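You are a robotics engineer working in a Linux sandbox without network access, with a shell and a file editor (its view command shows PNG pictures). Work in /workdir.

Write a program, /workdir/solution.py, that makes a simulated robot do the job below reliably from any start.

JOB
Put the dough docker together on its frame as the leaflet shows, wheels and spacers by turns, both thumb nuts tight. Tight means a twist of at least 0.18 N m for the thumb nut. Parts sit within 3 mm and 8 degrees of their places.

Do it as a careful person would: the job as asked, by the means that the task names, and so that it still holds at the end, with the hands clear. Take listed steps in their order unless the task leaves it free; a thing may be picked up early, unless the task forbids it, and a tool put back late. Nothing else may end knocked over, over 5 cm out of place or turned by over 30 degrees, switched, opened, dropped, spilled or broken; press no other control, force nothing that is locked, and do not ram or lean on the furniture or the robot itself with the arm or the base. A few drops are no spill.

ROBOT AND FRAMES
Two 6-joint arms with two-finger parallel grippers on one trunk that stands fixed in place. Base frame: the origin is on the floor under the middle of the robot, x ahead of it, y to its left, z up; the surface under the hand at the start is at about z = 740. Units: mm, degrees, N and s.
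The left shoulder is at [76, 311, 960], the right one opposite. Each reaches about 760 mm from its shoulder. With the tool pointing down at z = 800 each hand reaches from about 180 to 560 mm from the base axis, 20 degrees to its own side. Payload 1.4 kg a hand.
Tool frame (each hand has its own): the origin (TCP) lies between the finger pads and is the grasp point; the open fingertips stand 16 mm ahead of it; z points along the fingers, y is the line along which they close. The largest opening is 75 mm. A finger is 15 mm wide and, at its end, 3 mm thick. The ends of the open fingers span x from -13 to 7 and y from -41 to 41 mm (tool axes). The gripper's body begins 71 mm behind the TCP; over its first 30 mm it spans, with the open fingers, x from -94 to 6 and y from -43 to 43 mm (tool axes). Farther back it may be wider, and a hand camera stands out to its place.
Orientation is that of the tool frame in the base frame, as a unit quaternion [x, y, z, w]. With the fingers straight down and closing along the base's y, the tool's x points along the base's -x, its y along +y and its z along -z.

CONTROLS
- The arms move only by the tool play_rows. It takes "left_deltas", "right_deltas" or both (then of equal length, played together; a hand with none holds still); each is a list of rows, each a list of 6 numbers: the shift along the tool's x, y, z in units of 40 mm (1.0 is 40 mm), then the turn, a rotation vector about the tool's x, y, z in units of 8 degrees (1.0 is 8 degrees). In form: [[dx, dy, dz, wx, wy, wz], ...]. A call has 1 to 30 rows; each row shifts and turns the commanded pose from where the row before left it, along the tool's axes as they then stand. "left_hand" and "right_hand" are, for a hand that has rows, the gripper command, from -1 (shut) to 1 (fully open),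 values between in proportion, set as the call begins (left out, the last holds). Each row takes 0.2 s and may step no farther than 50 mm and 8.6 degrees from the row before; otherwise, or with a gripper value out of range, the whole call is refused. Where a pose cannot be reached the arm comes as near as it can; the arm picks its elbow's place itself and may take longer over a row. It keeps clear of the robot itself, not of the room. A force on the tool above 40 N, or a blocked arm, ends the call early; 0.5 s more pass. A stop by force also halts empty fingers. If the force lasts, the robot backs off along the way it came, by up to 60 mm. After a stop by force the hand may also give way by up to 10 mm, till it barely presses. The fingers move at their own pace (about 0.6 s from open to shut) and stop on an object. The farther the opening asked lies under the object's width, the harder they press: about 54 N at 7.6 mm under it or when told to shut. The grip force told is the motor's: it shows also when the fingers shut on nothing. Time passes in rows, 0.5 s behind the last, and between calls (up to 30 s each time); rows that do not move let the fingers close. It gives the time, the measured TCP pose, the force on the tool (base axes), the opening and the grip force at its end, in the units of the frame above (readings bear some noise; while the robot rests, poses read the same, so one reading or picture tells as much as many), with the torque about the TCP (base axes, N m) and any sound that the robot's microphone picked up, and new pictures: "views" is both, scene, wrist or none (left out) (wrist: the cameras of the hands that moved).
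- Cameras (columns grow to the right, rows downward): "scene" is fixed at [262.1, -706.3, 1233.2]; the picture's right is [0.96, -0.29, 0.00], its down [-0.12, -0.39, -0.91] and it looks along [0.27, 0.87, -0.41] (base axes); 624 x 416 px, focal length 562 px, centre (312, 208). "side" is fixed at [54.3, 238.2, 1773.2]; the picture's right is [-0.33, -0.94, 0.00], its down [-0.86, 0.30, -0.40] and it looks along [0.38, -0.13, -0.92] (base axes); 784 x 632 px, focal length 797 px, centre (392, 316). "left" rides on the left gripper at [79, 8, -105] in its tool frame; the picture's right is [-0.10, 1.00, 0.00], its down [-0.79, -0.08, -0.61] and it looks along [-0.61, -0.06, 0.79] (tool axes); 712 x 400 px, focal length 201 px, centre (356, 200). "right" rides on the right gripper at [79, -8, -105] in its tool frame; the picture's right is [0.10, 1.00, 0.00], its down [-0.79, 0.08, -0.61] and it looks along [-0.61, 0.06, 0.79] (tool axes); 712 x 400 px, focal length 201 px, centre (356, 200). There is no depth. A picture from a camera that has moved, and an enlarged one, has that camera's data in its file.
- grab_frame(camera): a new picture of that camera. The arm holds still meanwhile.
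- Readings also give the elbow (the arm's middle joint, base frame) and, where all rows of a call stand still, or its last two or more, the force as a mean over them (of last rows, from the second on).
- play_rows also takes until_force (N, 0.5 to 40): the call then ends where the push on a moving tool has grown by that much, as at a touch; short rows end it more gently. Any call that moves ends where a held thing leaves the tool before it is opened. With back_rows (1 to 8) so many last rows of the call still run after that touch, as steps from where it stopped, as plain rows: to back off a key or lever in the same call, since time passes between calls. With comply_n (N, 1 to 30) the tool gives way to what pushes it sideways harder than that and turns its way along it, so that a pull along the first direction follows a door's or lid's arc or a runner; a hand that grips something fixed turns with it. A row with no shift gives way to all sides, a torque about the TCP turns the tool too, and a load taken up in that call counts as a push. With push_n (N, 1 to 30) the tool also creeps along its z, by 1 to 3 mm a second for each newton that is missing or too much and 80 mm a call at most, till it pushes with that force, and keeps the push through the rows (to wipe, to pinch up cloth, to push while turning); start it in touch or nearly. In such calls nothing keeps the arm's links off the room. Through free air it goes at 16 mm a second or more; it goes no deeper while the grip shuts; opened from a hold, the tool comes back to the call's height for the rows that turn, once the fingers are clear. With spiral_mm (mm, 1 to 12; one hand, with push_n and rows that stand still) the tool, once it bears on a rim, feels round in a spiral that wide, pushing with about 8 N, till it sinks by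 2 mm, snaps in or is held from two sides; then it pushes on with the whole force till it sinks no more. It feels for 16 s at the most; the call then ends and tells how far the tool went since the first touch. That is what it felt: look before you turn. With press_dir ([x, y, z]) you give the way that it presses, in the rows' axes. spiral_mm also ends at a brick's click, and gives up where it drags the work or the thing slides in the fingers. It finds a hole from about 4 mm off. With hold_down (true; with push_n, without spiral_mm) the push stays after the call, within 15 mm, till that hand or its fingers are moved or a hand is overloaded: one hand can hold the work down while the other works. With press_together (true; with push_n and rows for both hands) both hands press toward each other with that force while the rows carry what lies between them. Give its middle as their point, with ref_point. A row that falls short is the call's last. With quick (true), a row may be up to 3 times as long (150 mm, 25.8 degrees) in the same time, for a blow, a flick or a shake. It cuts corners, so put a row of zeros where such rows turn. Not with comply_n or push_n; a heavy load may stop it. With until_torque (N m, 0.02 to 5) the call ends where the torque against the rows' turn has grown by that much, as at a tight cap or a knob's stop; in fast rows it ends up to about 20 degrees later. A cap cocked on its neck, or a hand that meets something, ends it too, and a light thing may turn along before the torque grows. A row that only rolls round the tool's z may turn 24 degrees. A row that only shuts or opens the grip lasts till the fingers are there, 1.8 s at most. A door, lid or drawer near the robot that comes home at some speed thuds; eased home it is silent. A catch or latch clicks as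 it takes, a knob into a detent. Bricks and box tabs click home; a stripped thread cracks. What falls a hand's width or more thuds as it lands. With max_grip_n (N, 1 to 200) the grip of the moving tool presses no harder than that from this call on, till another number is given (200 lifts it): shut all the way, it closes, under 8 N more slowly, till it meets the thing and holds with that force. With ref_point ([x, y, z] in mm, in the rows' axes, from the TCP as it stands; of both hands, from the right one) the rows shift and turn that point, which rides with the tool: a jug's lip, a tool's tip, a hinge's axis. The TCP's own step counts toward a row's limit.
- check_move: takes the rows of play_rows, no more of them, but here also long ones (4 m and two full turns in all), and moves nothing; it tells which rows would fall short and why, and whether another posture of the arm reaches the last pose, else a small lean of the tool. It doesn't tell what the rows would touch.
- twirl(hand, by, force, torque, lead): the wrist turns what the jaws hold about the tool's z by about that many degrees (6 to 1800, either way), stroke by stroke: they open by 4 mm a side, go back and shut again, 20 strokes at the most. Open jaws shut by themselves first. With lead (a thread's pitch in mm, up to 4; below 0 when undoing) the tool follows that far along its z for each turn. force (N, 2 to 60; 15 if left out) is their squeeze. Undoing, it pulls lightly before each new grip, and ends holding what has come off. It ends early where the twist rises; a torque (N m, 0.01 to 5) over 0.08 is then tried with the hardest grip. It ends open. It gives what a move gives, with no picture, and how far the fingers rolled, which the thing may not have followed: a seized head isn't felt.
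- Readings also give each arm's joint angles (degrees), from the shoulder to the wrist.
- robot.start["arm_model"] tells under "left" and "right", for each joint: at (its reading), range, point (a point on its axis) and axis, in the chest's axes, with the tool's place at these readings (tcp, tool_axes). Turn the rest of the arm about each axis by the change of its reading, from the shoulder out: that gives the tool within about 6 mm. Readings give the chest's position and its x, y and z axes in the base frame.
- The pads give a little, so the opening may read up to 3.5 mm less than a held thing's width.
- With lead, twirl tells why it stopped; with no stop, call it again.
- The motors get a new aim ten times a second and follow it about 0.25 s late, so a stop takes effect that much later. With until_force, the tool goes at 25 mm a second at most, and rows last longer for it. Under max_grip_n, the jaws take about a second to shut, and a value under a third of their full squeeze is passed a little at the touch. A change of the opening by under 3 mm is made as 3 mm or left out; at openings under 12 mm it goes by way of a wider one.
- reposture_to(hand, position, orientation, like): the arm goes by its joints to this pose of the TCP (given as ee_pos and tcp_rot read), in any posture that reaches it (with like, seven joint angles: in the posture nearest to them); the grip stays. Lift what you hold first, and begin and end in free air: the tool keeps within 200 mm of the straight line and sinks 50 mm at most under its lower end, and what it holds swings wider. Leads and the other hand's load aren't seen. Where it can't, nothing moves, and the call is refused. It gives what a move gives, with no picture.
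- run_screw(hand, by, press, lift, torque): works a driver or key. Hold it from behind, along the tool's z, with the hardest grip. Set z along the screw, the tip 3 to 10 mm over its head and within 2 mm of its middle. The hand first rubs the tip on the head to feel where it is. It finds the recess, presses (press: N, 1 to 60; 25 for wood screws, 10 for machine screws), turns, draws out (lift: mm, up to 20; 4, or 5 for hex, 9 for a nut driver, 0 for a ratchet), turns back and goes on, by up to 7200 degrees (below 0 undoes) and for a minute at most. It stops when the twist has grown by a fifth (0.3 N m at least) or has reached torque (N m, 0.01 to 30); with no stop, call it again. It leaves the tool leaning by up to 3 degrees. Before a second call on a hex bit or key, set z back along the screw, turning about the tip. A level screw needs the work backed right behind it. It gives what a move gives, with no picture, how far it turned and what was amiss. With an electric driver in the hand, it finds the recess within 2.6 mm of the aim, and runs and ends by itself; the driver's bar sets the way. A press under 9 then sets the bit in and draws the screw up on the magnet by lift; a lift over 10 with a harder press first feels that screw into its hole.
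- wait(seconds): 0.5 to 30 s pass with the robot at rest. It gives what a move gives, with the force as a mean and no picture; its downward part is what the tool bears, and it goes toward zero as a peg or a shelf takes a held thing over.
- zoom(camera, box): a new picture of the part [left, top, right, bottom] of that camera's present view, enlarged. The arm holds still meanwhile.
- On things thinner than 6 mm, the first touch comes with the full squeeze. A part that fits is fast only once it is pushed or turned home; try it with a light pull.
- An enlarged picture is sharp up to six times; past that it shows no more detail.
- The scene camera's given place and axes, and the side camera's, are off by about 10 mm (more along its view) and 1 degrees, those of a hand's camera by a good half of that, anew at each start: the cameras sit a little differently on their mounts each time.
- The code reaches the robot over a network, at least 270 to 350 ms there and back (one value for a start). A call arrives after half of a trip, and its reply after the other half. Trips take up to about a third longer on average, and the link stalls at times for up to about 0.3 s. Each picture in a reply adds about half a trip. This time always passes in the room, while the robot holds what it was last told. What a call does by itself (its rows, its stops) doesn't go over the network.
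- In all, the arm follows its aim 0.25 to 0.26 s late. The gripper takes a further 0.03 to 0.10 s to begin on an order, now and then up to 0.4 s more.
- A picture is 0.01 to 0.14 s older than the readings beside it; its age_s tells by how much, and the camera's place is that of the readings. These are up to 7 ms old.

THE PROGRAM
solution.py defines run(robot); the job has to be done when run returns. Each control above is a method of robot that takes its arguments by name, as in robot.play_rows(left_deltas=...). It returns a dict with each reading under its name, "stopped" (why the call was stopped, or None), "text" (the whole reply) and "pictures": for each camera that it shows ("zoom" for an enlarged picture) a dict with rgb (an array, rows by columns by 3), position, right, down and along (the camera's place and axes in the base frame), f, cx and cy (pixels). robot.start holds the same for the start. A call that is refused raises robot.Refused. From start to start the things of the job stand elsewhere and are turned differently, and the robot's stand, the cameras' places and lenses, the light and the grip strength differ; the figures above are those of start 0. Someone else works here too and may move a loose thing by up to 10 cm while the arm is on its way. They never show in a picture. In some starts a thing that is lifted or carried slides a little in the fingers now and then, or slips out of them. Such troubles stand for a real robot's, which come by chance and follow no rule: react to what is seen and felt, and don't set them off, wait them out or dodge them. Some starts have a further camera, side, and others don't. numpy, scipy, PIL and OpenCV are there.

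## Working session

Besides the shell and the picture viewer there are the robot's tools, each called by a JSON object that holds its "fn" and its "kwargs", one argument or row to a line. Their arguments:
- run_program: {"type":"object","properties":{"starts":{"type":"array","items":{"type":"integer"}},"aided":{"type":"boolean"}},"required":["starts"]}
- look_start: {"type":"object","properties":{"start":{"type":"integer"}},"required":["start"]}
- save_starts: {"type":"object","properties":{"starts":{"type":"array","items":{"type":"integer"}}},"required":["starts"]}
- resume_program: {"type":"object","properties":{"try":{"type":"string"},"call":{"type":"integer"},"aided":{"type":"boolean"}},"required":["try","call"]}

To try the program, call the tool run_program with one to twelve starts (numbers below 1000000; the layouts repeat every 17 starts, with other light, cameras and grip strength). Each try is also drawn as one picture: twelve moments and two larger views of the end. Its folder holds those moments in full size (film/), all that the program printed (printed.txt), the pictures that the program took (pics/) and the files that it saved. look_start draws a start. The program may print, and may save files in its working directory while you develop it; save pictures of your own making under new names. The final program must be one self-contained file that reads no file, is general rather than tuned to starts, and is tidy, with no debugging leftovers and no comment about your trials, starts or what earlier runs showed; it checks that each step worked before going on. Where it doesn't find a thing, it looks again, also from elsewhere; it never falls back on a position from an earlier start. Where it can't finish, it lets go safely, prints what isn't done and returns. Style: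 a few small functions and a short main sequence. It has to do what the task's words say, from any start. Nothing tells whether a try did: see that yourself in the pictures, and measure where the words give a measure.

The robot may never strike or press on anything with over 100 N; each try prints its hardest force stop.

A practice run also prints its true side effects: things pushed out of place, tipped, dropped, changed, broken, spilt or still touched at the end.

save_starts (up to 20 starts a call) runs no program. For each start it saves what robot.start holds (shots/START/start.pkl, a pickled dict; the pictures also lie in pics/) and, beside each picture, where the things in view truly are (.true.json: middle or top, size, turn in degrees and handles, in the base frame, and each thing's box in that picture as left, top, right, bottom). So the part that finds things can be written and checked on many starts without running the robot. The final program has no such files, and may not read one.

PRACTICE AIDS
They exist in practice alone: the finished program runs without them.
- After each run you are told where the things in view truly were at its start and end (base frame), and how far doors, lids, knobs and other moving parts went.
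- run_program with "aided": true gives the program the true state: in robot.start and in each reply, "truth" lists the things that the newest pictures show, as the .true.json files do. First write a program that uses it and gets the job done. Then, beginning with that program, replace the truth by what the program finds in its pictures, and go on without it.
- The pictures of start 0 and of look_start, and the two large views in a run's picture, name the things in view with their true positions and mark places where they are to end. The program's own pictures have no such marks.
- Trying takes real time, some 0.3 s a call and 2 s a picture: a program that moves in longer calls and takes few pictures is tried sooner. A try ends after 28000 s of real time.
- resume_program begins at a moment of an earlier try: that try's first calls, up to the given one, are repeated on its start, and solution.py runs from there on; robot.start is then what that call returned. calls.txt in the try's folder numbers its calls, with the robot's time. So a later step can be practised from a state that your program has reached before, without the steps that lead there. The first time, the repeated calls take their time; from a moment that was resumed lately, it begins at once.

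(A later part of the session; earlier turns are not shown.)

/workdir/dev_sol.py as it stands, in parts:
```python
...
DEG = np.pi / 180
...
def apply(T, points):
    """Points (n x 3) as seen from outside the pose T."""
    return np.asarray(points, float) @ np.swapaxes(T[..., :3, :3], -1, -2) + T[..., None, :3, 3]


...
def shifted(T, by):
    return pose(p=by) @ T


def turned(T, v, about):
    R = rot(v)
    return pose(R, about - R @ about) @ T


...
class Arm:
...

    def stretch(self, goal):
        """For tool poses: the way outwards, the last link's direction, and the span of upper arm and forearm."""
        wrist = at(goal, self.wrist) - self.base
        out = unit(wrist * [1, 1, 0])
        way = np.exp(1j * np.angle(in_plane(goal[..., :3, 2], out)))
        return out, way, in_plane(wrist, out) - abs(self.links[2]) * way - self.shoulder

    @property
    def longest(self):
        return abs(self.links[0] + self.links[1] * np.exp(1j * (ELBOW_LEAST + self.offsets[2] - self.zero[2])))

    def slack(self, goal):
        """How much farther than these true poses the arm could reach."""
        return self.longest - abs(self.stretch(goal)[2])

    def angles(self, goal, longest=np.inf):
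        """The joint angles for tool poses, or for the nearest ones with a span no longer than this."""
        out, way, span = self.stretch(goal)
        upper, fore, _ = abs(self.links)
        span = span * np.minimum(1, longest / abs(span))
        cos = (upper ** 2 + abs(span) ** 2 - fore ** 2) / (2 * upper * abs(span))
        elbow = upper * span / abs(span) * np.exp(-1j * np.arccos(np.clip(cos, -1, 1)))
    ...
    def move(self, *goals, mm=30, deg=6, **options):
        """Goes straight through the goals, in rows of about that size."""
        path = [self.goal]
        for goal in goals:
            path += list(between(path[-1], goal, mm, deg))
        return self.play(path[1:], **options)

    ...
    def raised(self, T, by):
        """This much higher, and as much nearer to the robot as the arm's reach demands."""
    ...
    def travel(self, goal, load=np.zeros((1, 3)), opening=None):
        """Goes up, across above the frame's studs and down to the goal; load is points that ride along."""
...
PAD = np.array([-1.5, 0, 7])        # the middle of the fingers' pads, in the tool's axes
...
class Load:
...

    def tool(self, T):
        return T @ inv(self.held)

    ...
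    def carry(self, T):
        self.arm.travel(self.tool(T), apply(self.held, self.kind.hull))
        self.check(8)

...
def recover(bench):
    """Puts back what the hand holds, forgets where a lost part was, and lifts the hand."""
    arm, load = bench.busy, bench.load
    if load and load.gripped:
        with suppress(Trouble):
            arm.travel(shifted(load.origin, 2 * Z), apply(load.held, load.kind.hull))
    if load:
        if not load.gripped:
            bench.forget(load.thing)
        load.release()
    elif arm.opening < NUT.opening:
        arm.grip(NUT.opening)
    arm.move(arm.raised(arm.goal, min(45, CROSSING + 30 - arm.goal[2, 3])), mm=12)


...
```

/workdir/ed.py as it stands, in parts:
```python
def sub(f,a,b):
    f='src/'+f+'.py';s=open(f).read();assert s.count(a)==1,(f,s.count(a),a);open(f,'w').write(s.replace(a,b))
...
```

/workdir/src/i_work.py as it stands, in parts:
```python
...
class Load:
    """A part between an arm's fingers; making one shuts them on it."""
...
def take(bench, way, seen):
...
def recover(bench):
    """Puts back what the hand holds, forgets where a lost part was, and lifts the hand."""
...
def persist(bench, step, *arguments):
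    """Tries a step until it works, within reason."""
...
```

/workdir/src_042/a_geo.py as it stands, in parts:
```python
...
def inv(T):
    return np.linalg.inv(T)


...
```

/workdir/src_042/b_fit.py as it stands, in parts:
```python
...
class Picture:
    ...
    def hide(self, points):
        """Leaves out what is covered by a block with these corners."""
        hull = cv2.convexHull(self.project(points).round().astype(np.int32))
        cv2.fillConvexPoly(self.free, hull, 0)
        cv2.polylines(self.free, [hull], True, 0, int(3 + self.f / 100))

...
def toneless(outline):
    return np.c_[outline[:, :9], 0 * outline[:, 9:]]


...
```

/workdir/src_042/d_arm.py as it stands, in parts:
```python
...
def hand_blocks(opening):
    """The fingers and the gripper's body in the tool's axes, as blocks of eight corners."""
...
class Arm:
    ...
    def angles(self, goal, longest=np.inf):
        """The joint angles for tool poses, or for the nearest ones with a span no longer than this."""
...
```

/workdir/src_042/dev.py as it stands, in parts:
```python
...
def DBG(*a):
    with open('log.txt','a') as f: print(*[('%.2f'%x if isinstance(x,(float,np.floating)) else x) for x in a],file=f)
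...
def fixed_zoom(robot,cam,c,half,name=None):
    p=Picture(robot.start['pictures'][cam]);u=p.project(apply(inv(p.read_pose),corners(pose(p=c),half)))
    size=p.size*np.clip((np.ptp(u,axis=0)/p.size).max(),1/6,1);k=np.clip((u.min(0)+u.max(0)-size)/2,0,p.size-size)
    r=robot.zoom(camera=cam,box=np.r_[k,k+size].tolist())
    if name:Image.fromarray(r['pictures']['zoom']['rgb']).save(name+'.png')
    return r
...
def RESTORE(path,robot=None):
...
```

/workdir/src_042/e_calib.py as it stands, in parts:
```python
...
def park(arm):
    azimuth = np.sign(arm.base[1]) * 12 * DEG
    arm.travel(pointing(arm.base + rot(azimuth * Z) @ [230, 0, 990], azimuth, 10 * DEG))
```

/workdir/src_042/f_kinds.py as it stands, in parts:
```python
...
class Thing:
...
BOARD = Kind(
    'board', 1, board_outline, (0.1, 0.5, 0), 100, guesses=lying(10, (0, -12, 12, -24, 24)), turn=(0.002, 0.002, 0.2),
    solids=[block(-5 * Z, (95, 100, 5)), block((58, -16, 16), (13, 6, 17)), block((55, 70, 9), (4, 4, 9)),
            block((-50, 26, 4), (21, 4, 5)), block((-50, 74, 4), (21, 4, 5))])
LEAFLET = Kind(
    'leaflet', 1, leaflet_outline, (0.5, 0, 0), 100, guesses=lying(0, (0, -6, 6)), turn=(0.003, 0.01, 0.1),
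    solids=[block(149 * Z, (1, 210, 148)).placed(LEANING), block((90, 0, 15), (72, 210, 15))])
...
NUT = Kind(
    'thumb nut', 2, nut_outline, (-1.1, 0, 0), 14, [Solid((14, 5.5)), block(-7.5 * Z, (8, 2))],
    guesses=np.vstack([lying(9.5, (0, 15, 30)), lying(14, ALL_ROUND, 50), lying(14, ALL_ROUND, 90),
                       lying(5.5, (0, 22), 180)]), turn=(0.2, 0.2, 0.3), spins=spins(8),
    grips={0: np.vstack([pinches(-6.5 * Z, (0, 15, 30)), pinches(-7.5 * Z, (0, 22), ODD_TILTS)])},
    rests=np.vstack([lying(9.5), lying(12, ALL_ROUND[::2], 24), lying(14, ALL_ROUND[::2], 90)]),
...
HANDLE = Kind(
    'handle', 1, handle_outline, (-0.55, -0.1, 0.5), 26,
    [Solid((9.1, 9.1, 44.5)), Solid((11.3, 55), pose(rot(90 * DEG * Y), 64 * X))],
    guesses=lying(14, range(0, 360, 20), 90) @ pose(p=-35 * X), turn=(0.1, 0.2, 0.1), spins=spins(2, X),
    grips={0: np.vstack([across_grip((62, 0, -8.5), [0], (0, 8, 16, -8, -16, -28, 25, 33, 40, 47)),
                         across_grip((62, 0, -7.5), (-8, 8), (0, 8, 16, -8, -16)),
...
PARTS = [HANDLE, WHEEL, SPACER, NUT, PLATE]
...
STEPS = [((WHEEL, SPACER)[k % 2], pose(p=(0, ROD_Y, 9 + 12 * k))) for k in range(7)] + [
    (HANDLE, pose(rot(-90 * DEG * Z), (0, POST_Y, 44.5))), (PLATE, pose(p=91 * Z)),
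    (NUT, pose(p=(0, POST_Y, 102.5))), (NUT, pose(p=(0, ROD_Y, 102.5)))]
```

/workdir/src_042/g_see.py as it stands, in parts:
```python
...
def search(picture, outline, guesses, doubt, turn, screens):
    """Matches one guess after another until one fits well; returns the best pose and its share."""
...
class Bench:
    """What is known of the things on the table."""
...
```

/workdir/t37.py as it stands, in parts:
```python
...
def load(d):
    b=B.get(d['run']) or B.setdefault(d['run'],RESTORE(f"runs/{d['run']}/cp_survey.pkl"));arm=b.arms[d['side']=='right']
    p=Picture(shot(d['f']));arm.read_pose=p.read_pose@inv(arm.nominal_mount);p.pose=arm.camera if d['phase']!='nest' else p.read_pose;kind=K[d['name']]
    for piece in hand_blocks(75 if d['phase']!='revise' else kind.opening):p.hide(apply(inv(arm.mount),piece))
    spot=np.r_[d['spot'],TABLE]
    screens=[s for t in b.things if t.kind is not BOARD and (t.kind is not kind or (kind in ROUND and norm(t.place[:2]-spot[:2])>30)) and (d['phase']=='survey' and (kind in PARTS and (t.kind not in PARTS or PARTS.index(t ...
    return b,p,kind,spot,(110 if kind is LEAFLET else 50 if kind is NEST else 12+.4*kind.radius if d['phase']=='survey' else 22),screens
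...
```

```bash
cd /workdir && cat src/g_see.py src/c_models.py; cat t63.py
```

```text
# ---------------------------------------------------------------- finding and measuring things

# Views of the bench: azimuth towards the arm's own side (degrees), reach and height (mm), tilt (degrees).
SURVEY_VIEWS = [(-25, 250, 1040, 22), (-12, 430, 1000, 24), (-12, 230, 1030, 0), (14, 330, 1020, 20),
                (-38, 430, 1000, 18), (-20, 480, 1040, 5)]


def below(T):
    return np.r_[T[:2, 3], TABLE]


def view_bench(arm, view):
    azimuth, reach, height, tilt = view
    azimuth *= np.sign(arm.base[1]) * DEG
    arm.travel(pointing(arm.base + rot(azimuth * Z) @ [reach, 0, height], azimuth, tilt * DEG), opening=75)
    return arm.look()


def patches(picture, kind, low, high):
    """Places on the table between two corners that stand out in the kind's colour, the clearest first."""
    step = 3.0
    grid = np.stack(np.meshgrid(*(np.arange(a, b, step) for a, b in zip(low, high)), [TABLE + 12]), -1)[:, :, 0]
    pixels = picture.project(apply(inv(picture.pose), grid))
    seen, colours = picture.shows(pixels), np.log(picture.sample(pixels) + 8) @ np.transpose([LIGHT, WOOD, GREEN])
    table = np.median(colours[seen & (colours[..., 1] <= np.median(colours[seen, 1]))], 0)
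    likeness = np.exp(-np.square((colours - table - kind.colour) / (0.55, 0.27, 0.25)).sum(-1))

    def mean(radius):
        total, weight = (ndimage.gaussian_filter(a * seen, radius / step) for a in (likeness, 1.0))
        return total / (weight + 0.05)

    score = (mean(0.55 * kind.patch) - mean(1.5 * kind.patch)) * seen
    peaks = (score == ndimage.maximum_filter(score, int(2.5 * kind.patch / step))) & (score > 0.1)
    peaks[[0, -1]] = peaks[:, [0, -1]] = False
    return list(grid[peaks][np.argsort(-score[peaks])] - 12 * Z)


def match(picture, outline, guess, doubt, turn, screens=(), strict=False):
    """Fits an outline that may lie this far from the guess (mm, radians), behind these solids.

    Returns its pose and the share of it that was found; unless strict, edges of any tone count in the end.
    """
    screens = [solid.placed(inv(guess)) for solid in screens if solid.distance(guess[:3, 3]) < 150]

    def model(eye):
        return clear_of(screens, outline(eye), eye, (-90, 0))

    T = inv(picture.pose) @ guess
    shown, whole = model(inv(T)[:3, 3]), outline(inv(T)[:3, 3])
    if len(shown) < 12:
        return guess, 0.0
    middle = at(T, shown[:, :3].mean(0))
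    T[:3, 3] = slide(model, picture, T, picture.f * doubt / max(middle[2], 0.5 * norm(middle)))[:3, 3]
    sigma = np.r_[np.full(3, 0.6 * doubt), np.broadcast_to(turn, 3)]
    T, _, _ = fit(model, picture, T, sigma, (14, 9, 6))
    T, share, _ = fit(model if strict else lambda eye: toneless(model(eye)), picture, T, sigma, (5, 3, 3))
    return picture.pose @ T, share * min(1, len(shown) / len(whole) / 0.7)


def search(picture, outline, guesses, doubt, turn, screens):
    """Matches one guess after another until one fits well; returns the best pose and its share."""
    best, most = None, 0
    for guess in guesses:
        T, share = match(picture, outline, guess, doubt, turn, screens)
        if share > most + 0.03 or best is None:
            best, most = T, share
        if most > 0.85:
            break
    return best, most


def refine(picture, kind, T, doubt, screens, pivot, turns=spins(1)):
    """Searches near a pose: in these turns, then nearer and farther, then swung about a pivot."""
    guesses = [*T @ turns, *shifted(T, np.outer([-0.04, 0.04], (T - picture.pose)[:3, 3]))]
    guesses += [turned(T, angle * DEG * axis, pivot) for angle in (10, -10, 20, -20, 30, -30) for axis in T[:3, :3].T]
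    return search(picture, lambda eye: toneless(kind.outline(eye)), guesses, doubt, (0.04, 0.04, 0.06), screens)


def identify(picture, kind, spot, doubt, least, screens=(), last=None):
    """The pose of a thing that lies near a spot as it last did or in one of its usual ways.

    None if less than the least share of its outline is found.
    """
    guesses = [last] * (last is not None) + list(shifted(kind.guesses, spot))
    T, share = search(picture, kind.outline, guesses, doubt, kind.turn, screens)
    if kind in PARTS and 0.5 < share < 0.8:
        T, share = refine(picture, kind, T, 4, screens, T[:3, 3])
    DBG('  identify', kind.name, spot[:2], share, T[:3, 3])
    SHOW(picture, T, kind.outline, 'id_' + kind.name[:5])
    if share < least or abs(apply(T, kind.hull)[:, 2].min() - TABLE - 10) > 30 + doubt / 3:
        return None
    return T @ spins(2, X)[1] if kind in (WHEEL, SPACER, PLATE) and T[2, 2] < -0.3 else T


def close_up(arm, kind, T, doubt):
    return arm.look(np.vstack([apply(shifted(T, d), kind.hull) for d in corners(np.eye(4), (doubt + 3,) * 3)]))


def measure(arm, kind, T, doubt=4, screens=(), turns=spins(1)):
    """The pose of a part at the fingers that is close to where it is expected, in one of these turns."""
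    picture, hull = close_up(arm, kind, T, doubt), apply(inv(arm.pose) @ T, kind.hull)
    if kind is PLATE and len(near := hull[hull[:, 0] > 8]):     # its near end is in front of the fingers
        picture.reveal(apply(inv(arm.mount), np.vstack([near + d for d in corners(np.eye(4), (2, 2, 2))])))
    seen, share = refine(picture, kind, T, doubt, screens, at(arm.pose, PAD), turns)
    DBG('  measure', kind.name, share, (seen - T)[:3, 3], np.degrees(twist(inv(T) @ seen)[3:]))
    SHOW(picture, seen, kind.outline, 'm_' + kind.name[:5])
    if share < 0.62:
        raise Trouble(f'the {kind.name} is not where it should be')
    return seen


def find_nest(arms):
    for view in SURVEY_VIEWS:
        for arm in arms:
            for spot in patches(view_bench(arm, view), NEST, (250, -350), (750, 350))[:3]:
                picture = arm.look(corners(pose(p=spot), (90, 130, 40)))
                if (T := identify(picture, NEST, spot, 50, 0.75)) is not None:
                    return pose(rot(bearing(T[:3, 0]) * Z), [*T[:2, 3], TABLE + NEST_HEIGHT])
            park(arm)
    raise Trouble('the frame was not found')


class Bench:
    """What is known of the things on the table."""

    def __init__(self, arms, nest):
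        self.arms, self.nest, self.things = arms, nest, [Thing(NEST, nest, loose=False)]
        self.low, self.high = (225, nest[1, 3] - 295), nest[:2, 3] + (280, 510)
        self.bounds = [block(at(nest, (0, -710, 0)), (600, 400, 12)), block(at(nest, (0, 710, 0)), (600, 200, 600)),
                       block((0, 0, 500), (186, 700, 358))]       # the next job's tray, the wall, the robot
        self.busy = self.load = None        # the arm at work, and what it holds
        self.hold, self.failed = np.eye(4), []      # the hold last aimed at, and those that did no good

    def of(self, kind):
        return [thing for thing in self.things if thing.kind is kind]

    def loose(self, kind):
        return [thing for thing in self.of(kind) if thing.loose]

    def forget(self, *things):
        self.things = [thing for thing in self.things if thing not in things]

    def crowds(self, thing, kind, within):
        """Whether a thing lies this close to a part of this kind, or may be hiding one."""
        hides = not thing.moved and len(self.of(kind)) < kind.count
        return hides or any(clearance(thing.solids, other.hull) < within for other in self.loose(kind))

    def solids(self, but=None):
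        return self.bounds + [solid for thing in self.things if thing is not but for solid in thing.solids]

    def screens(self, but=None):
        """The solids that may stand in the way of a view."""
        return [solid for thing in self.things if thing is not but and thing.kind is not BOARD
                for solid in thing.solids]

    def use(self, arm):
        """Gets the other arm out of the way."""
        if self.busy not in (None, arm):
            park(self.busy)
        self.busy = arm

    def grounded(self, kind, T, way=Z, most=7):
        """The pose moved along the way until the thing rests on the table or the board; most limits its sinking."""
        hull, boards = apply(T, kind.hull), self.of(BOARD) * (kind in PARTS)
        ground = [solid.placed(board.pose) for board in boards for solid in [FOOTING, *BOARD.solids]]
        return shifted(T, -min(hull[:, 2].min() - TABLE, clearance(ground, hull), most) * way / way[2])

    def candidates(self, picture, kind):
        """Where a thing of this kind may lie, how far from there, and in what pose most likely."""
        if kind is LEAFLET:
            return [(at(self.nest, (200, 0, -NEST_HEIGHT)), 110, None)]
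        for thing in self.things:
            for solid in thing.solids * (thing.kind is not BOARD):
                picture.hide(apply(inv(picture.pose), solid.points()))
        spots = patches(picture, kind, self.low, self.high)[:kind.count - len(self.of(kind)) + 2]
        racks = [board.pose @ RACK for board in self.of(BOARD) if kind is PLATE]
        return [(below(T), 15, T) for T in racks] + [(spot, 12 + 0.4 * kind.radius, None) for spot in spots]

    def survey(self, kinds):
        """Looks from one place after another until all things of these kinds are known; at first it is choosy."""
        rounds = [(SURVEY_VIEWS[:3], 0.8), (SURVEY_VIEWS[3:], 0.7)]
        for arm, view, least in [(arm, view, least) for views, least in rounds for arm in self.arms for view in views]:
            missing = [kind for kind in kinds if len(self.of(kind)) < kind.count]
            if not missing:
                return
            self.use(arm)
            picture = view_bench(arm, view)
            DBG('view', arm.side, view, [k.name for k in missing])
            for kind in missing:
                for spot, doubt, likely in self.candidates(picture, kind):
                    if len(self.of(kind)) < kind.count:
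                        self.inspect(arm, kind, spot, doubt, least, likely)

    def inspect(self, arm, kind, spot, doubt, least, likely):
        picture = arm.look(corners(pose(p=spot + 10 * Z), np.array([1, 1, 0.4]) * (kind.radius + doubt)))
        T = identify(picture, kind, spot, doubt, least, self.screens(), likely)
        if T is not None:
            T = self.grounded(kind, T, (picture.pose - T)[:3, 3], 40)
            new = all(norm(T[:3, 3] - thing.place) > 25 for thing in self.loose(kind))
            if new and clearance(self.screens(), T[None, :3, 3]) > 0:
                self.things.append(Thing(kind, T, loose=kind in PARTS))

    def examine(self, thing):
        """Takes the nearer camera close to a thing and looks anew."""
        arm = min(self.arms, key=lambda arm: norm(thing.place - arm.base))
        azimuth, reach = arm.azimuth(thing.place), norm((thing.place - arm.base)[:2])
        self.use(arm)
        spot = arm.base + rot(azimuth * Z) @ [max(reach - 140, 200), 0, CROSSING + 30]
        arm.travel(pointing(spot, azimuth, np.interp(reach, [300, 700], [0, 30]) * DEG), opening=75)
        self.revise(arm, thing)

    def revise(self, arm, thing):
        """Looks anew at a thing and its close neighbours, and returns its pose as this arm sees it."""
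        picture = close_up(arm, thing.kind, thing.pose, 22)
        seen = identify(picture, thing.kind, below(thing.pose), 22, 0.66, self.screens(thing), thing.pose)
        if seen is None:
            self.forget(thing)
            raise Trouble(f'a {thing.kind.name} is no longer where it was')
        thing.pose = self.grounded(thing.kind, seen)
        for other in self.things:
            if other is not thing and (other.loose or other.kind is BOARD) and clearance(other.solids, thing.hull) < 30:
                T, share = match(close_up(arm, other.kind, other.pose, 14), other.kind.outline, other.pose, 14,
                                 np.minimum(other.kind.turn, 0.04), self.screens(other))
                DBG('  neighbour', other.kind.name, share, (T - other.pose)[:3, 3])
                if share > 0.5:
                    other.pose = self.grounded(other.kind, T)
        return seen


# ---------------------------------------------------------------- outlines of the things, as seen from an eye

LEANING = pose(rot(30 * DEG * Y))


def nest_outline(eye):
    rows = []
    for s in (-1, 1):
        x, tone = (40.3 * s, LIGHT) if s * eye[0] > 40 else (39.4 * s, WOOD)
        rows.append(line([x, -70, 0], [x, 70, 0], s * X, tone))
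        y, tone = (71.0 * s, LIGHT) if s * eye[1] > 71 else (70.8 * s, WOOD)
        rows.append(line([-39, y, 0], [39, y, 0], s * Y, tone))
        rows.append(line([13.3 * s, -39, 0], [13.3 * s, 39, 0], s * X, STEEL))
        rows.append(line([-13, 39.9 * s, 0], [13, 39.9 * s, 0], s * Y, STEEL))
    return np.vstack(rows + [post_outline(eye), flanks([0, ROD_Y, 4], [0, ROD_Y, 92], 3.98, eye, ANY)])


def post_outline(eye):
    edges = box([-4, POST_Y - 4, 2], [4, POST_Y + 4, 86], eye, ANY)
    return edges[abs(edges[:, 5]) > 0.9]


def stud_outline(eye, y):
    foot = circle([0, y, STUD_TOP - 12.4], 3.98, ANY, 32)
    return np.vstack([circle([0, y, STUD_TOP], 3, ANY, 24), flanks([0, y, 97], [0, y, 105], 3.98, eye, ANY, 0.8),
                      foot[(unit(eye - foot[:, :3]) * foot[:, 6:9]).sum(1) > 0.2]])


def frame_outline(eye):
    return np.vstack([nest_outline(eye), stud_outline(eye, ROD_Y), stud_outline(eye, POST_Y)])


def board_outline(eye):
    return box([-94, -99, -9], [94, 99, 0], eye, WOOD, ANY, 4)


def leaflet_outline(eye):
    """It leans back from its lower edge."""
    up = LEANING[:3, 2]
    return np.vstack([line(-210 * Y, 210 * Y, -up, LIGHT, 4), line(297 * up - 210 * Y, 297 * up + 210 * Y, up, ANY, 12)]
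                     + [line(s * 210 * Y, s * 210 * Y + 297 * up, s * Y, ANY, 6) for s in (-1, 1)])


def finger_outline(opening):
    rows = []
    for s in (-1, 1):
        def place(x, thickness, z):
            return x, s * (opening / 2 + thickness), z
        rows += [line(place(5.06, 0.8, 13.6), place(5.06, 2.2, 13.6), X + Z, DARK, 0.3),
                 line(place(5.0, 3.49, 10), place(5.29, 7.62, -13.7), s * Y, DARK, 1.5),
                 line(place(5.29, 7.62, -13.7), place(5.6, 16.34, -35), s * Y, DARK, 1.5),
                 line(place(-7.86, 0, 13.17), place(-40.66, 1.47, -25), -s * Y, DARK, 2)]
    return np.vstack(rows)


def bore(centre, radius, half, eye, tone):
    """The mouth of a hole on the face that is turned to the eye, if there is one."""
    return circle(centre + np.sign(eye[2]) * half * Z, radius, tone, 32)[:32 * (abs(eye[2]) > half + 8)]


def wheel_outline(eye):
    spikes = []
    for out in rot(np.outer(range(10), 36 * DEG * Z)) @ X:
        view = unit(25.89 * out - eye)
        side = unit(np.cross(view, out))
        end = np.cross(side, view)
        tip = 25.89 * out + 1.77 * end
        spikes += [flanks(18.5 * out, 25.89 * out, (3.17, 1.77), eye, LIGHT, 1.4),
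                   line(tip - 0.3 * side, tip + 0.3 * side, end, LIGHT)]
    return np.vstack([clear_of([Solid((17, 6))], np.vstack(spikes), eye), drum(17, 6, eye, LIGHT, 90),
                      bore(0, 4.45, 6, eye, DARK)])


def spacer_outline(eye):
    return np.vstack([drum(9.47, 6.02, eye, GREEN, 64), flanks(-5.3 * Z, 5.3 * Z, 9.47, eye, GREEN, 0.9),
                      bore(0, 4.47, 6.02, eye, DARK)])


def nut_outline(eye):
    """The knob is centred on the origin, with the brass boss below it."""
    lobes = 13.95 - 0.77 * np.maximum(0, np.cos(np.arange(96) * 30 * DEG) + 0.06)
    knob, rim = drum(lobes, 5.5, eye, DARK, 96, 0.93), circle(0, lobes, DARK, 96)[:, :3]
    sideways = angle_about(Z, -eye, rim - eye)
    sides = [line(p - 4.5 * Z, p + 4.5 * Z, unit(p), DARK, 0.9) for p in rim[[sideways.argmin(), sideways.argmax()]]]
    boss = np.vstack([drum(8, 9.53, eye, WOOD), flanks(-9.53 * Z, -5.5 * Z, 8, eye, WOOD, 0.5)])
    boss = boss[boss[:, 2] < 0]
    return np.vstack([knob[knob[:, 9:].any(1)], *sides[:2 * (norm(eye[:2]) > 20 + abs(eye[2]) / 3)],
                      bore(0, 4.24, 5.5, eye, DARK) if eye[2] > 0 else bore(0, 4.24, 9.53, eye, ANY),
                      clear_of([Solid((13.3, 5.3))], boss, eye) if eye[2] > -5.5 else boss])


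def plate_outline(eye):
    half = np.array([12.25, 38.25, 1.75])
    return thinned(np.vstack([rounded(box(-half, half, eye, ANY, step=0.8), 0.75, eye)]
                             + [bore(y * Y, 4.7, 2.45, eye, ANY) for y in (ROD_Y, POST_Y)]), eye)


def handle_outline(eye):
    """The tube lies along z, the grip along x."""
    half, along = np.array([6.52, 6.52, 42.5]), pose(rot(90 * DEG * Y))
    tube = rounded(box(-half, half, eye, GREEN, step=2.3), 2.6, eye)
    own = at(inv(along), eye)
    end = drum(6.1, 113.4, own, GREEN, 32)
    end = end[end[:, 9:].any(1)]
    grip = np.vstack([flanks(17.9 * Z, 34.1 * Z, (7.75, 11.3), own, GREEN, 2.3),
                      flanks(34.1 * Z, 113.4 * Z, 11.3, own, GREEN, 2.3), rounded(end[end[:, 2] > 0], 5.2, own)])
    mouth = [line(R @ [4.5, -4, 0], R @ [4.5, 4, 0], R @ X, DARK, 1.6) for R in rot(np.outer(range(4), 90 * DEG * Z))]
    mouth = moved(np.vstack(mouth), pose(p=np.sign(eye[2]) * 45.1 * Z))[:20 * (abs(eye[2]) > 70)]
    return np.vstack([clear_of([Solid((11.3, 48), along @ pose(p=60 * Z))], tube, eye),
                      clear_of([Solid(half + 1)], moved(grip, along), eye), mouth])


# rebuild the calibration of a try from its pictures
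import sys,glob,json,os
exec(open('dev_sol.py').read())
def DBG(*a):
    if a[0] in('calib','fingers'):print(*a)
def SHOW(*a):pass
def JOINTLOG(*a):pass
run_,start=sys.argv[1],pickle.load(open(f'shots/{sys.argv[2]}/start.pkl','rb'))
calls=[l.split()[-1] for l in open(f'runs/{run_}/calls.txt')];files=iter(sorted(glob.glob(f'runs/{run_}/pics/*_zoom.png')))
seq=[]
for k,c in enumerate(calls):
    if c!='zoom':continue
    f=next(files);j=json.load(open(f[:-4]+'.json'));j['file']=f
    if k and calls[k-1]=='zoom' and all(abs(seq[-1][q]-j[q])<1e-6 for q in('f','cx','cy')):seq.pop()
    seq.append(j)
class R:
    Refused=KeyError;n=0;t=0
    def __init__(s):s.start=start;s.k=0
    def zoom(s,**kw):
        j=dict(seq[s.k]);s.k+=1;j['rgb']=np.array(Image.open(j['file']).convert('RGB'));return dict(pictures=dict(zoom=j))
r=R();arms=[Arm(r,s) for s in('left','right')]
def go(self,*a,**k):
    j=dict(seq[r.k]);j['rgb']=np.array(Image.open(j['file']).convert('RGB'));self.read_pose=Picture(j).read_pose@inv(self.nominal_mount);self.opening=75.;return True
Arm.play=go
b=Bench(arms,calibrate(arms,find_nest(arms)));print(b.nest.round(2))
os.chdir('/tmp');CHECKPOINT(b,'replay')
```

```bash
cd /workdir && sed -n 400,432p runs/042_start99/calls.txt; cat runs/042_start99/printed.txt; cat zm.py; python3 zm.py 042_start99 405 430 /tmp/a.png 4 400; ls runs/042_start99 runs/042_start99/film
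```

```text
400 627.2 s play_rows
401 628.4 s play_rows
402 629.9 s play_rows
403 631.6 s play_rows
404 632.0 s zoom
405 632.7 s zoom
406 634.5 s play_rows
407 639.2 s play_rows
408 644.4 s play_rows
409 644.7 s zoom
410 645.3 s zoom
411 646.8 s play_rows
412 648.0 s play_rows
413 648.4 s zoom
414 650.3 s play_rows
415 652.9 s play_rows
416 654.4 s play_rows
417 654.9 s zoom
418 661.6 s play_rows
419 662.0 s zoom
420 671.4 s play_rows
421 673.1 s play_rows
422 674.8 s play_rows
423 676.2 s play_rows
424 676.6 s zoom
425 677.0 s zoom
426 679.1 s play_rows
427 680.4 s play_rows
428 680.7 s zoom
429 682.9 s play_rows
430 684.1 s play_rows
431 686.6 s play_rows
432 688.1 s play_rows
Trying again, because a handle is no longer where it was.
Trying again, because the fingers missed the wheel.
Trying again, because the handle is not where it should be.
Trying again, because the frame is not to be seen in its nest.
Trying again, because the frame is not to be seen in its nest.
Trying again, because the frame is not to be seen in its nest.
Trying again, because the frame is not to be seen in its nest.
Trying again, because the frame is not to be seen in its nest.
Trying again, because the frame is not to be seen in its nest.
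Trying again, because the right arm was stopped: stopped in row 3 (right hand): the held thing left the tool; the commanded pose is now the measured one.
Trying again, because the handle is not where it should be.
Trying again, because a handle is no longer where it was.
Trying again, because the frame is not to be seen in its nest.
Stopped, because the frame is not to be seen in its nest. Not done: handle, side plate, thumb nut, thumb nut
# zm.py run first last out [cols] [w] [step]: the program's pictures between two calls
import glob,json,sys
from PIL import Image, ImageDraw
r,a,b,out=sys.argv[1],int(sys.argv[2]),int(sys.argv[3]),sys.argv[4];cols,w,step=[int(x) for x in (sys.argv[5:]+['6','310','1'][len(sys.argv)-5:])]
calls=[l.split() for l in open(f'runs/{r}/calls.txt') if 'zoom' in l];pics=sorted(glob.glob(f'runs/{r}/pics/*_zoom.png'))
sel=[(c,p) for c,p in zip(calls,pics) if a<=int(c[0])<=b][::step];H=w*9//16+2
M=Image.new('RGB',(w*cols,H*((len(sel)+cols-1)//cols)))
for k,(c,p) in enumerate(sel):
    j=json.load(open(p[:-4]+'.json'));i=Image.open(p).convert('RGB').rotate(180);i.thumbnail((w,H));d=ImageDraw.Draw(i);d.rectangle((0,0,190,12),fill=(0,0,0))
    d.text((3,1),f'{c[0]} {c[1]}s {[round(x) for x in j["position"]]}',fill=(255,255,0));M.paste(i,((k%cols)*w,(k//cols)*H))
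M.save(out);print(len(sel))
9
runs/042_start99:
calls.txt
film
film.png
pics
printed.txt
solution.py

runs/042_start99/film:
00_0s.png
01_39s.png
02_76s.png
03_98s.png
04_202s.png
05_290s.png
06_399s.png
07_552s.png
08_764s.png
09_897s.png
10_1050s.png
11_1213s.png
```

View /tmp/a.png

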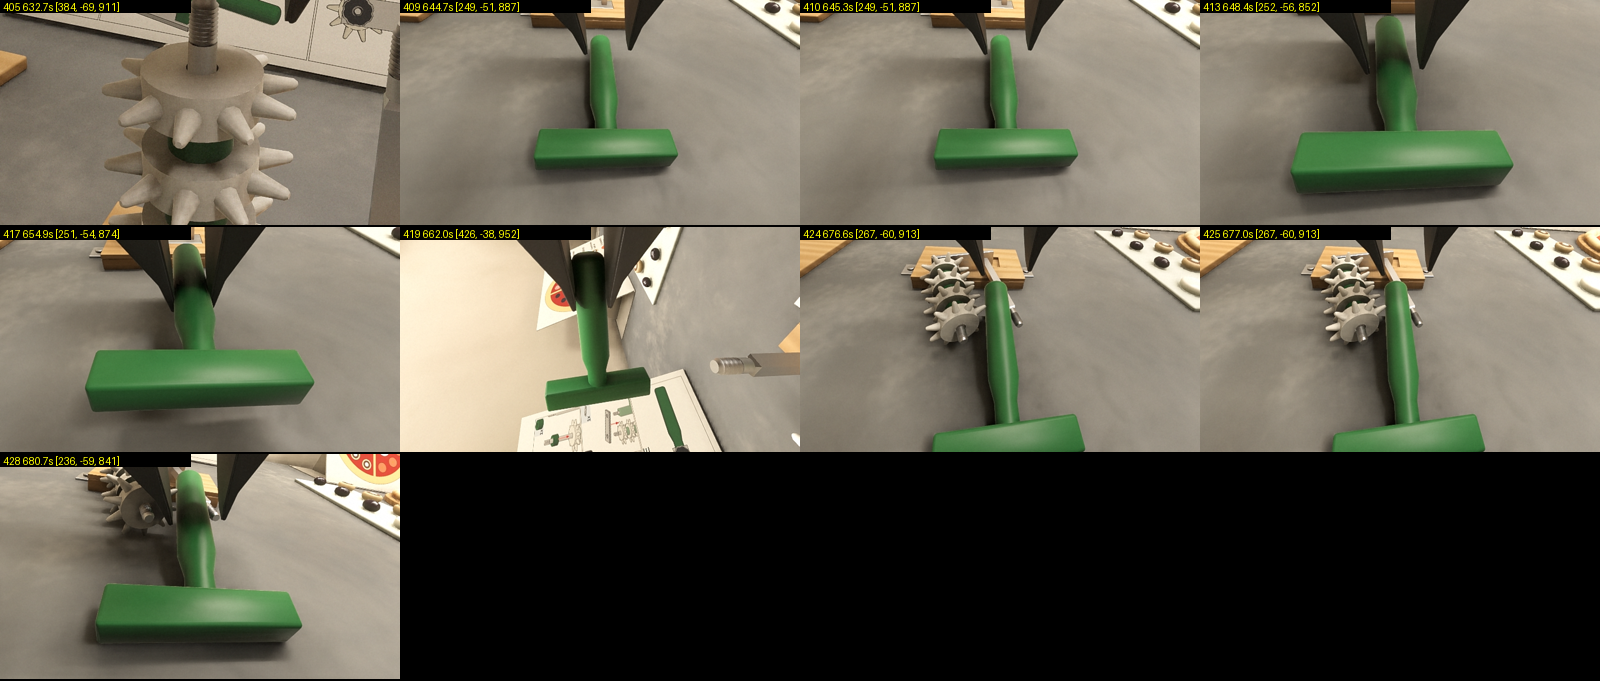

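```bash
cd /workdir && cat src/a_geo.py | sed -n 1,125p; cat src/dev.py; cat build.sh ed.py; ls shots
```

```text
"""Puts the dough docker together: wheels and spacers by turns, handle, side plate, two thumb nuts.

Everything is measured with the hand cameras. Outline models of the parts are fitted to the
pictures, and views of the frame's wooden nest calibrate each arm's joint offsets.
Units are mm and radians; a pose is a 4 x 4 matrix, and most helpers also take stacks of them.
"""
from contextlib import suppress
from dataclasses import dataclass
from functools import cache
from itertools import product

import cv2
import numpy as np
from numpy.linalg import norm
from scipy import ndimage
from scipy.optimize import least_squares
from scipy.spatial.transform import Rotation

DEG = np.pi / 180
X, Y, Z = np.eye(3)
TABLE = 740.0
NEST_HEIGHT = 19.0
ROD_Y, POST_Y, STUD_TOP = 26.0, -26.0, 107.5    # in the nest's axes, from the middle of its top
THREAD, PITCH = 5.0, 1.25       # how far below a stud's tip its thread takes a nut, and the thread's pitch


class Trouble(Exception):
    """A step did not work; it may be tried again."""


# ---------------------------------------------------------------- poses

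def rot(v):
    v = np.asarray(v, float)
    return Rotation.from_rotvec(v.reshape(-1, 3)).as_matrix().reshape(v.shape + (3,))


def rotvec(R):
    return Rotation.from_matrix(R.reshape(-1, 3, 3)).as_rotvec().reshape(R.shape[:-1])


def pose(R=np.eye(3), p=(0, 0, 0)):
    R, p = np.asarray(R, float), np.asarray(p, float)
    T = np.zeros(np.broadcast_shapes(R.shape[:-2], p.shape[:-1]) + (4, 4))
    T[..., :3, :3], T[..., :3, 3], T[..., 3, 3] = R, p, 1
    return T


def inv(T):
    return np.linalg.inv(T)


def apply(T, points):
    """Points (n x 3) as seen from outside the pose T."""
    return np.asarray(points, float) @ np.swapaxes(T[..., :3, :3], -1, -2) + T[..., None, :3, 3]


def at(T, point):
    return T[..., :3, :3] @ np.asarray(point, float) + T[..., :3, 3]


def corners(T, half):
    return apply(T, (np.array(list(np.ndindex(2, 2, 2))) * 2 - 1) * np.asarray(half, float))


def skin(eight, step):
    """Points at most a step apart on the surface of a block with these eight corners."""
    points = np.reshape(eight, (2, 2, 2, 3))
    for axis in range(3):
        a, b = np.moveaxis(points, axis, 0)
        points = np.linspace(a, b, int(2 + norm(b - a, axis=-1).max() / step), axis=axis)
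    outer = np.pad(np.zeros(np.array(points.shape[:3]) - 2, bool), 1, constant_values=True)
    return points[outer]


def spins(n, axis=Z):
    return pose(rot(np.outer(np.arange(n) * 2 * np.pi / n, axis)))


def shifted(T, by):
    return pose(p=by) @ T


def turned(T, v, about):
    R = rot(v)
    return pose(R, about - R @ about) @ T


def twist(T):
    return np.concatenate([T[..., :3, 3], rotvec(T[..., :3, :3])], -1)


def untwist(x):
    return pose(rot(x[..., 3:]), x[..., :3])


def unit(v):
    return v / (norm(v, axis=-1, keepdims=True) + 1e-12)


def bearing(v):
    return np.arctan2(v[..., 1], v[..., 0])


def wrap(angle, period=2 * np.pi):
    return (angle + period / 2) % period - period / 2


def angle_about(axis, a, b):
    """The turn about an axis that takes direction a towards direction b."""
    return np.arctan2(np.cross(a, b) @ axis, (a * b).sum(-1) - (a @ axis) * (b @ axis))


def turn_onto(a, b):
    """Rotation vector of the shortest turn from direction a to direction b."""
    axis = np.cross(a, b)
    return unit(axis) * np.arctan2(norm(axis), a @ b)


def pointing(p, heading, tilt):
    """The tool at p, leaning from straight down towards the heading, its fingers closing level."""
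    R = rot(np.multiply.outer(heading, Z)) @ rot(np.multiply.outer(tilt, -Y)) @ np.diag([-1.0, 1, -1])
    return pose(R, p)


import pickle,time
from PIL import Image
np.set_printoptions(precision=2,suppress=True,linewidth=200)
def DBG(*a):
    with open('log.txt','a') as f: print(*[('%.2f'%x if isinstance(x,(float,np.floating)) else x) for x in a],file=f)
def truth(robot,word,reply=None):
    return [t for t in (reply or robot.start)['truth'] if word in t['name']]
def fixed_zoom(robot,cam,c,half,name=None):
    p=Picture(robot.start['pictures'][cam]);u=p.project(apply(inv(p.read_pose),corners(pose(p=c),half)))
    size=p.size*np.clip((np.ptp(u,axis=0)/p.size).max(),1/6,1);k=np.clip((u.min(0)+u.max(0)-size)/2,0,p.size-size)
    r=robot.zoom(camera=cam,box=np.r_[k,k+size].tolist())
    if name:Image.fromarray(r['pictures']['zoom']['rgb']).save(name+'.png')
    return r
def draw(pic,T,model,scale=1,im=None,col=(255,0,255)):
    if im is None: im=cv2.resize(pic.rgb.astype(np.uint8),None,fx=scale,fy=scale,interpolation=cv2.INTER_CUBIC)
    u,n=contour(pic,T,model(inv(T)[:3,3]))
    for p in u[pic.shows(u)]:cv2.circle(im,tuple(np.round(((p+.5)*scale-.5)*16).astype(int)),10,col,-1,cv2.LINE_AA,4)
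    return im
def save(pic,name): Image.fromarray(pic if isinstance(pic,np.ndarray) else pic.rgb.astype(np.uint8)).save(name+'.png')
def keep(pic): 
    d=dict(pic.__dict__);d['rgb']=pic.rgb.astype(np.uint8);return d
def revive(d):
    p=Picture.__new__(Picture);p.__dict__.update(d);p.rgb=d['rgb'].astype(np.float32);p.__dict__.setdefault('free',np.pad(np.ones(p.size[::-1]-8,np.uint8),4));return p
def dump_state(arms,nest,name='state.pkl'):
    pickle.dump(dict(nest=nest,arms={a.side:{k:(keep(v) if k=='lens' else v) for k,v in a.__dict__.items() if k not in('robot','reply')} for a in arms}),open(name,'wb'))


class Spy:
    """counts calls, keeps the last truth"""
    def __init__(s,r,n=0): s.r=r;s.start=r.start;s.Refused=r.Refused;s.last=r.start;s.n=n;s.t=0
    def __getattr__(s,k):
        def f(**kw):
            x=getattr(s.r,k)(**kw);s.n+=1;s.t=x.get('time',s.t)
            if x.get('truth'):s.last=x
            if x.get('stopped'):DBG('  STOPPED',k,x['stopped'])
            for l in x['text'].split('\n'):
                if 'sound' in l.lower() or 'heard' in l.lower() or 'out of reach' in l:DBG('  SOUND',l)
            return x
        return f
def CHECKPOINT(bench,name):
    r=bench.arms[0].robot
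    d=dict(n=r.n,nest=bench.nest,busy=bench.busy and bench.busy.side,things=[(t.kind.name,t.pose,t.loose) for t in bench.things],
           arms={a.side:{k:(keep(v) if k=='lens' else v) for k,v in a.__dict__.items() if k not in('robot','reply')} for a in bench.arms})
    pickle.dump(d,open(f'cp_{name}.pkl','wb'));DBG('CHECKPOINT',name,'call',r.n,'time',r.t)
def RESTORE(path,robot=None):
    d=pickle.load(open(path,'rb'));arms=[];robot=robot and Spy(robot,d['n'])
    for side,v in d['arms'].items():
        a=Arm.__new__(Arm);a.__dict__.update(v);a.lens=revive(a.lens);a.robot=robot;arms.append(a)
        if a.aim.shape==(6,):
            A,B=a.forward(a.aim),a.forward(a.aim-a.sag);a.aim=A;a.sag=np.r_[(A-B)[:3,3],rotvec(A[:3,:3]@B[:3,:3].T)]
        a.limits[0,2]=2*DEG
        if robot and side+'_ee_pos' in robot.start:a.take(robot.start)
    b=Bench(arms,d['nest']);K={k.name:k for k in [NEST,BOARD,LEAFLET]+PARTS}
    b.things=[Thing(K[n],T,l) for n,T,l in d['things']];b.busy=next((a for a in arms if a.side==d['busy']),None)
    return b
def SHOW(picture,T,outline,name):
    SHOW.n=getattr(SHOW,'n',0)+1
    im=draw(picture,inv(picture.pose)@T,outline) if T is not None else picture.rgb.astype(np.uint8)
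    Image.fromarray(im[::-1,::-1].copy()).save(f'v{SHOW.n:03d}_{name.strip()}.jpg',quality=88)


def describe(b,p):
    if not np.isfinite(p.cost):return '%s@%d,%d INF'%(p.thing.kind.name[:2],*p.thing.place[:2])
    G=p.thing.pose@p.spin@p.hold
    return '%s@%d,%d %s c%.1f t%d h%d%s'%(p.thing.kind.name[:2],*p.thing.place[:2],p.arm.side[0],p.cost,np.degrees(np.arcsin(-G[2,0])),np.degrees(wrap(bearing(np.cross(G[:3,1],Z))-p.arm.azimuth(G[:3,3]))),'' if p.rest is None else ' ->%d,%d y%d T%d'%(*p.rest[:2,3],np.degrees(bearing(p.rest[:3,0])),np.degrees(np.arccos(p.rest[2,2]))))
def TRUE_ERROR(d):
    try:
        r=d.arm.robot;word=d.kind.name.split()[-1];p=(d.bench.load or d.thing).pose[:3,3]
        n=min(truth(r,word,r.last),key=lambda t:norm(np.array(t['centre'])-p));f=truth(r,'frame',r.last)[0]
        return 'true',(np.array(n['centre'])-np.array(f['centre'])).tolist(),'tilts',n['tilt'],f['tilt'],'yaws',n['yaw'],f['yaw']
    except Exception as x:return ''


def JOINTLOG(arm,aims=None,free=None):
    import sys
    if aims is not None:
        f=sys._getframe(2);names=[]
        while f and len(names)<4:names.append(f.f_code.co_name);f=f.f_back
        JOINTLOG.row=dict(side=arm.side,aims=np.array(aims),free=free,target=arm.target.copy(),sag=arm.sag.copy(),lead=arm.lead.copy(),before=arm.angles(arm.read_pose),who=names)
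    else:
        with open('joints.pkl','ab') as f:pickle.dump(dict(JOINTLOG.row,read=arm.angles(arm.read_pose),miss=arm.miss,ft=arm.reply[arm.side+'_ft_force'],tq=arm.reply[arm.side+'_wrist_torque'],n=getattr(arm.robot,'n',0)),f)




def PROBE(w,twist):
    if twist>.09 and 'truth' in w.arm.robot.start:
        w.arm.look(corners(pose(p=w.thing.place),(30,30,20)));DBG('    probe',twist,w.depth,TRUE_ERROR(w))
#!/bin/bash
# usage: build.sh extra.py...
cat src/[a-c]_*.py src/dev.py src/[d-y]_*.py "$@" > solution.py; python3 -m py_compile solution.py
def sub(f,a,b):
    f='src/'+f+'.py';s=open(f).read();assert s.count(a)==1,(f,s.count(a),a);open(f,'w').write(s.replace(a,b))
def cut(f,a,b,new):
    f='src/'+f+'.py';s=open(f).read();i=s.index(a);j=s.index(b,i+1) if b else len(s);open(f,'w').write(s[:i]+new+s[j:])
0
1
10
11
12
13
14
15
16
2
3
4
5
6
7
8
84
9
```

{"fn": "save_starts", "kwargs": {
  "starts": [99]
}}

```text
shots/99: start.pkl, pics/000_scene.true.json, pics/000_right.true.json, pics/000_left.true.json, pics/000_side.true.json
```

```bash
cd /workdir && python3 - <<'E'
from ed import *
sub('i_work','''    def tool(self, T):
''','''    @property
    def sweep(self):
        """Points that the part may reach, in the tool's axes, should it swing between the pads."""
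        return apply(turned(self.held, np.outer(range(0, 360, 20), DEG * Y), PAD), self.kind.hull).reshape(-1, 3)

    def tool(self, T):
''')
sub('i_work','self.arm.travel(self.tool(T), apply(self.held, self.kind.hull))','self.arm.travel(self.tool(T), self.sweep)')
sub('i_work','''            arm.travel(shifted(load.origin, 2 * Z), apply(load.held, load.kind.hull))
''','''            arm.travel(arm.raised(load.origin, load.kind.radius / 2), load.sweep)
            arm.move(shifted(load.origin, 2 * Z), mm=8, free=False)
''')
E
cat src/[a-c]_*.py src/dev.py src/[d-y]_*.py src/z_run.py > dev_sol.py; time python3 t63.py 042_start99 99; cp /tmp/cp_replay.pkl cp_99.pkl
python3 - <<'E'
import glob,json
calls=[l.split() for l in open('/workdir/runs/042_start99/calls.txt') if 'zoom' in l];pics=sorted(glob.glob('/workdir/runs/042_start99/pics/*_zoom.png'))
for c,p in zip(calls,pics):
    if 405<=int(c[0])<=419:print(c,p)
E
```

```text
fingers [np.float64(0.96), np.float64(0.96), np.float64(0.96), np.float64(0.24), np.float64(0.96)] [-1.21 -1.71 -6.79]
calib [-7.11 21.35 -0.  ] [array([ 0.06,  0.96,  0.56,  0.14,  0.84, -0.33]), array([0., 0., 0., 0., 0., 0.])] rms 6.022660684390633
calib [ 4.42 26.41  0.06] [array([0.25, 0.34, 0.37, 2.66, 4.21, 2.08]), array([0., 0., 0., 0., 0., 0.])] rms 0.7659116930447424
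fingers [np.float64(0.98), np.float64(0.46), np.float64(0.98), np.float64(0.44), np.float64(0.98)] [  1.58   5.66 -11.07]
calib [2.45 2.26 0.01] [array([-0.06,  0.47,  0.14,  2.79,  4.16,  2.47]), array([ 1.2 , -0.22,  0.49, -0.47, -1.42, -0.47])] rms 0.6627883152240579
calib [0.71 0.98 0.  ] [array([-0.17,  0.27, -0.14,  3.  ,  4.2 ,  2.27]), array([ 1.07,  0.3 ,  0.11, -0.6 , -1.65, -0.88])] rms 0.8524687925326672
[[  1.    -0.02   0.   502.66]
 [  0.02   1.     0.   -47.3 ]
 [  0.     0.     1.   759.  ]
 [  0.     0.     0.     1.  ]]
['405', '632.7', 's', 'zoom'] /workdir/runs/042_start99/pics/447_zoom.png
['409', '644.7', 's', 'zoom'] /workdir/runs/042_start99/pics/451_zoom.png
['410', '645.3', 's', 'zoom'] /workdir/runs/042_start99/pics/452_zoom.png
['413', '648.4', 's', 'zoom'] /workdir/runs/042_start99/pics/456_zoom.png
['417', '654.9', 's', 'zoom'] /workdir/runs/042_start99/pics/460_zoom.png
['419', '662.0', 's', 'zoom'] /workdir/runs/042_start99/pics/462_zoom.png
real	0m3.907s
user	0m3.806s
sys	0m0.250s
```

```bash
cd /workdir && cat > exp70.py <<'E'

def run(robot):
    import json
    bench = RESTORE('/workdir/cp_99.pkl', robot)
    arms = bench.arms
    r = arms[0].robot.wait(seconds=0.5)
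    arm = arms[1]
    f = '/workdir/runs/042_start99/pics/460_zoom'
    j = json.load(open(f + '.json')); j['rgb'] = np.array(Image.open(f + '.png').convert('RGB'))
    p = Picture(j); arm.read_pose = p.read_pose @ inv(arm.nominal_mount); p.pose = arm.camera; then = arm.pose
    for piece in hand_blocks(22): p.hide(apply(inv(arm.mount), piece))
    T, share = search(p, lambda eye: toneless(HANDLE.outline(eye)), [then @ inv(h) for h in HANDLE.grips[0] if h[0, 0] < -0.9], 6, (0.1, 0.1, 0.1), ())
    DBG('held', share, inv(then) @ T)
    for a in arms:
        a.take(r); a.target, a.aim = a.angles(a.read_pose), a.read_pose
    thing = Thing(HANDLE, shifted(T, -35 * Z))
    load = Load.__new__(Load)
    load.bench, load.arm, load.thing, load.kind, load.origin, load.held = bench, arm, thing, HANDLE, shifted(then, -35 * Z), inv(then) @ T
    bench.load, bench.busy = load, arm
    bench.things += [Thing(k, bench.nest @ s, loose=False) for k, s in STEPS[:7]] + [thing]
    DBG('gripped', load.gripped, arm.opening)
    fixed_zoom(arm.robot, 'scene', [420, -50, 850], (150, 150, 150), 'before')
    with suppress(Trouble):
        recover(bench)
    fixed_zoom(arm.robot, 'scene', [420, -50, 850], (150, 150, 150), 'after')
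    steps = list(STEPS[7:])
    try:
        persist(bench, Bench.survey, [LEAFLET, BOARD] + PARTS)
        while steps:
            kind, seat = steps[0]
            thing = persist(bench, put_on, kind, seat)
            if kind is NUT:
                persist(bench, tighten, thing, seat)
            del steps[0]
    except (Trouble, robot.Refused) as trouble:
        print(f'Stopped, because {trouble}.')
    for arm in arms:
        park(arm)
E
./build.sh exp70.py
```

```text
(no output)
```

{"fn": "resume_program", "kwargs": {
  "try": "042_start99",
  "call": 419
}}

```text
start 99: the program crashed; ended at 664 s after 1 calls; force stops 0; side effects: docker handle is still touched; picture: runs/044_start99/film.png
truly, at the start (base frame, mm): spiked wheel middle [472.0, -190.0, 746.0], turned 58.0 degrees; spacer ring middle [424.0, 12.0, 746.0], turned 45.0 degrees; spiked wheel middle [621.0, -124.0, 746.0], turned 121.0 degrees; spacer ring middle [342.0, 114.0, 746.0], turned -157.0 degrees; spiked wheel middle [418.0, -282.0, 746.0], turned -90.0 degrees; spacer ring middle [593.0, -210.0, 746.0], turned -81.0 degrees; spiked wheel middle [589.0, -289.0, 746.0], turned 159.0 degrees; docker handle middle [447.0, -1.0, 751.0], turned -95.0 degrees; side plate middle [524.0, 290.0, 761.0], turned -93.0 degrees; thumb nut middle [323.0, 274.0, 747.0], turned 120.0 degrees; thumb nut middle [572.0, 253.0, 757.0], turned 55.0 degrees; mozzarella slice middle [457.0, -462.0, 754.0], turned 30.0 degrees; mozzarella slice middle [460.0, -398.0, 754.0], turned -30.0 degrees; dough docker frame middle [507.0, -60.0, 810.0], turned -90.0 degrees; mushroom cap middle [523.0, -462.0, 756.0], turned 67.0 degrees; parts board middle [571.0, 237.0, 762.0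], turned -93.0 degrees
truly, at the end (base frame, mm): spiked wheel middle [507.0, -35.0, 792.0], turned 67.0 degrees; spacer ring middle [507.0, -34.0, 780.0], turned 34.0 degrees; spiked wheel middle [507.0, -35.0, 816.0], turned 114.0 degrees; spacer ring middle [506.0, -34.0, 804.0], turned 148.0 degrees; spiked wheel middle [507.0, -35.0, 840.0], turned -29.0 degrees; spacer ring middle [507.0, -35.0, 828.0], turned -65.0 degrees; spiked wheel middle [507.0, -35.0, 768.0], turned 133.0 degrees; docker handle middle [547.0, -146.0, 914.0], turned -164.0 degrees; side plate middle [524.0, 290.0, 761.0], turned -93.0 degrees; thumb nut middle [323.0, 274.0, 747.0], turned 120.0 degrees; thumb nut middle [572.0, 253.0, 757.0], turned 55.0 degrees; dough docker frame middle [507.0, -61.0, 810.0], turned -90.0 degrees; mozzarella slice middle [460.0, -398.0, 754.0], turned -30.0 degrees; black olive middle [526.0, -398.0, 757.0], turned 7.0 degrees; mozzarella slice middle [457.0, -462.0, 754.0], turned 30.0 degrees; black olive middle [592.0, -398.0, 757.0], turned 44.0 degrees
Traceback (most recent call last):
  File "solution.py", line 1935, in run
    fixed_zoom(arm.robot, 'scene', [420, -50, 850], (150, 150, 150), 'before')
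    ~~~~~~~~~~^^^^^^^^^^^^^^^^^^^^^^^^^^^^^^^^^^^^^^^^^^^^^^^^^^^^^^^^^^^^^^^^
  File "solution.py", line 492, in fixed_zoom
    p=Picture(robot.start['pictures'][cam]);u=p.project(apply(inv(p.read_pose),corners(pose(p=c),half)))
              ~~~~~~~~~~~~~~~~~~~~~~~^^^^^
KeyError: 'scene'
```

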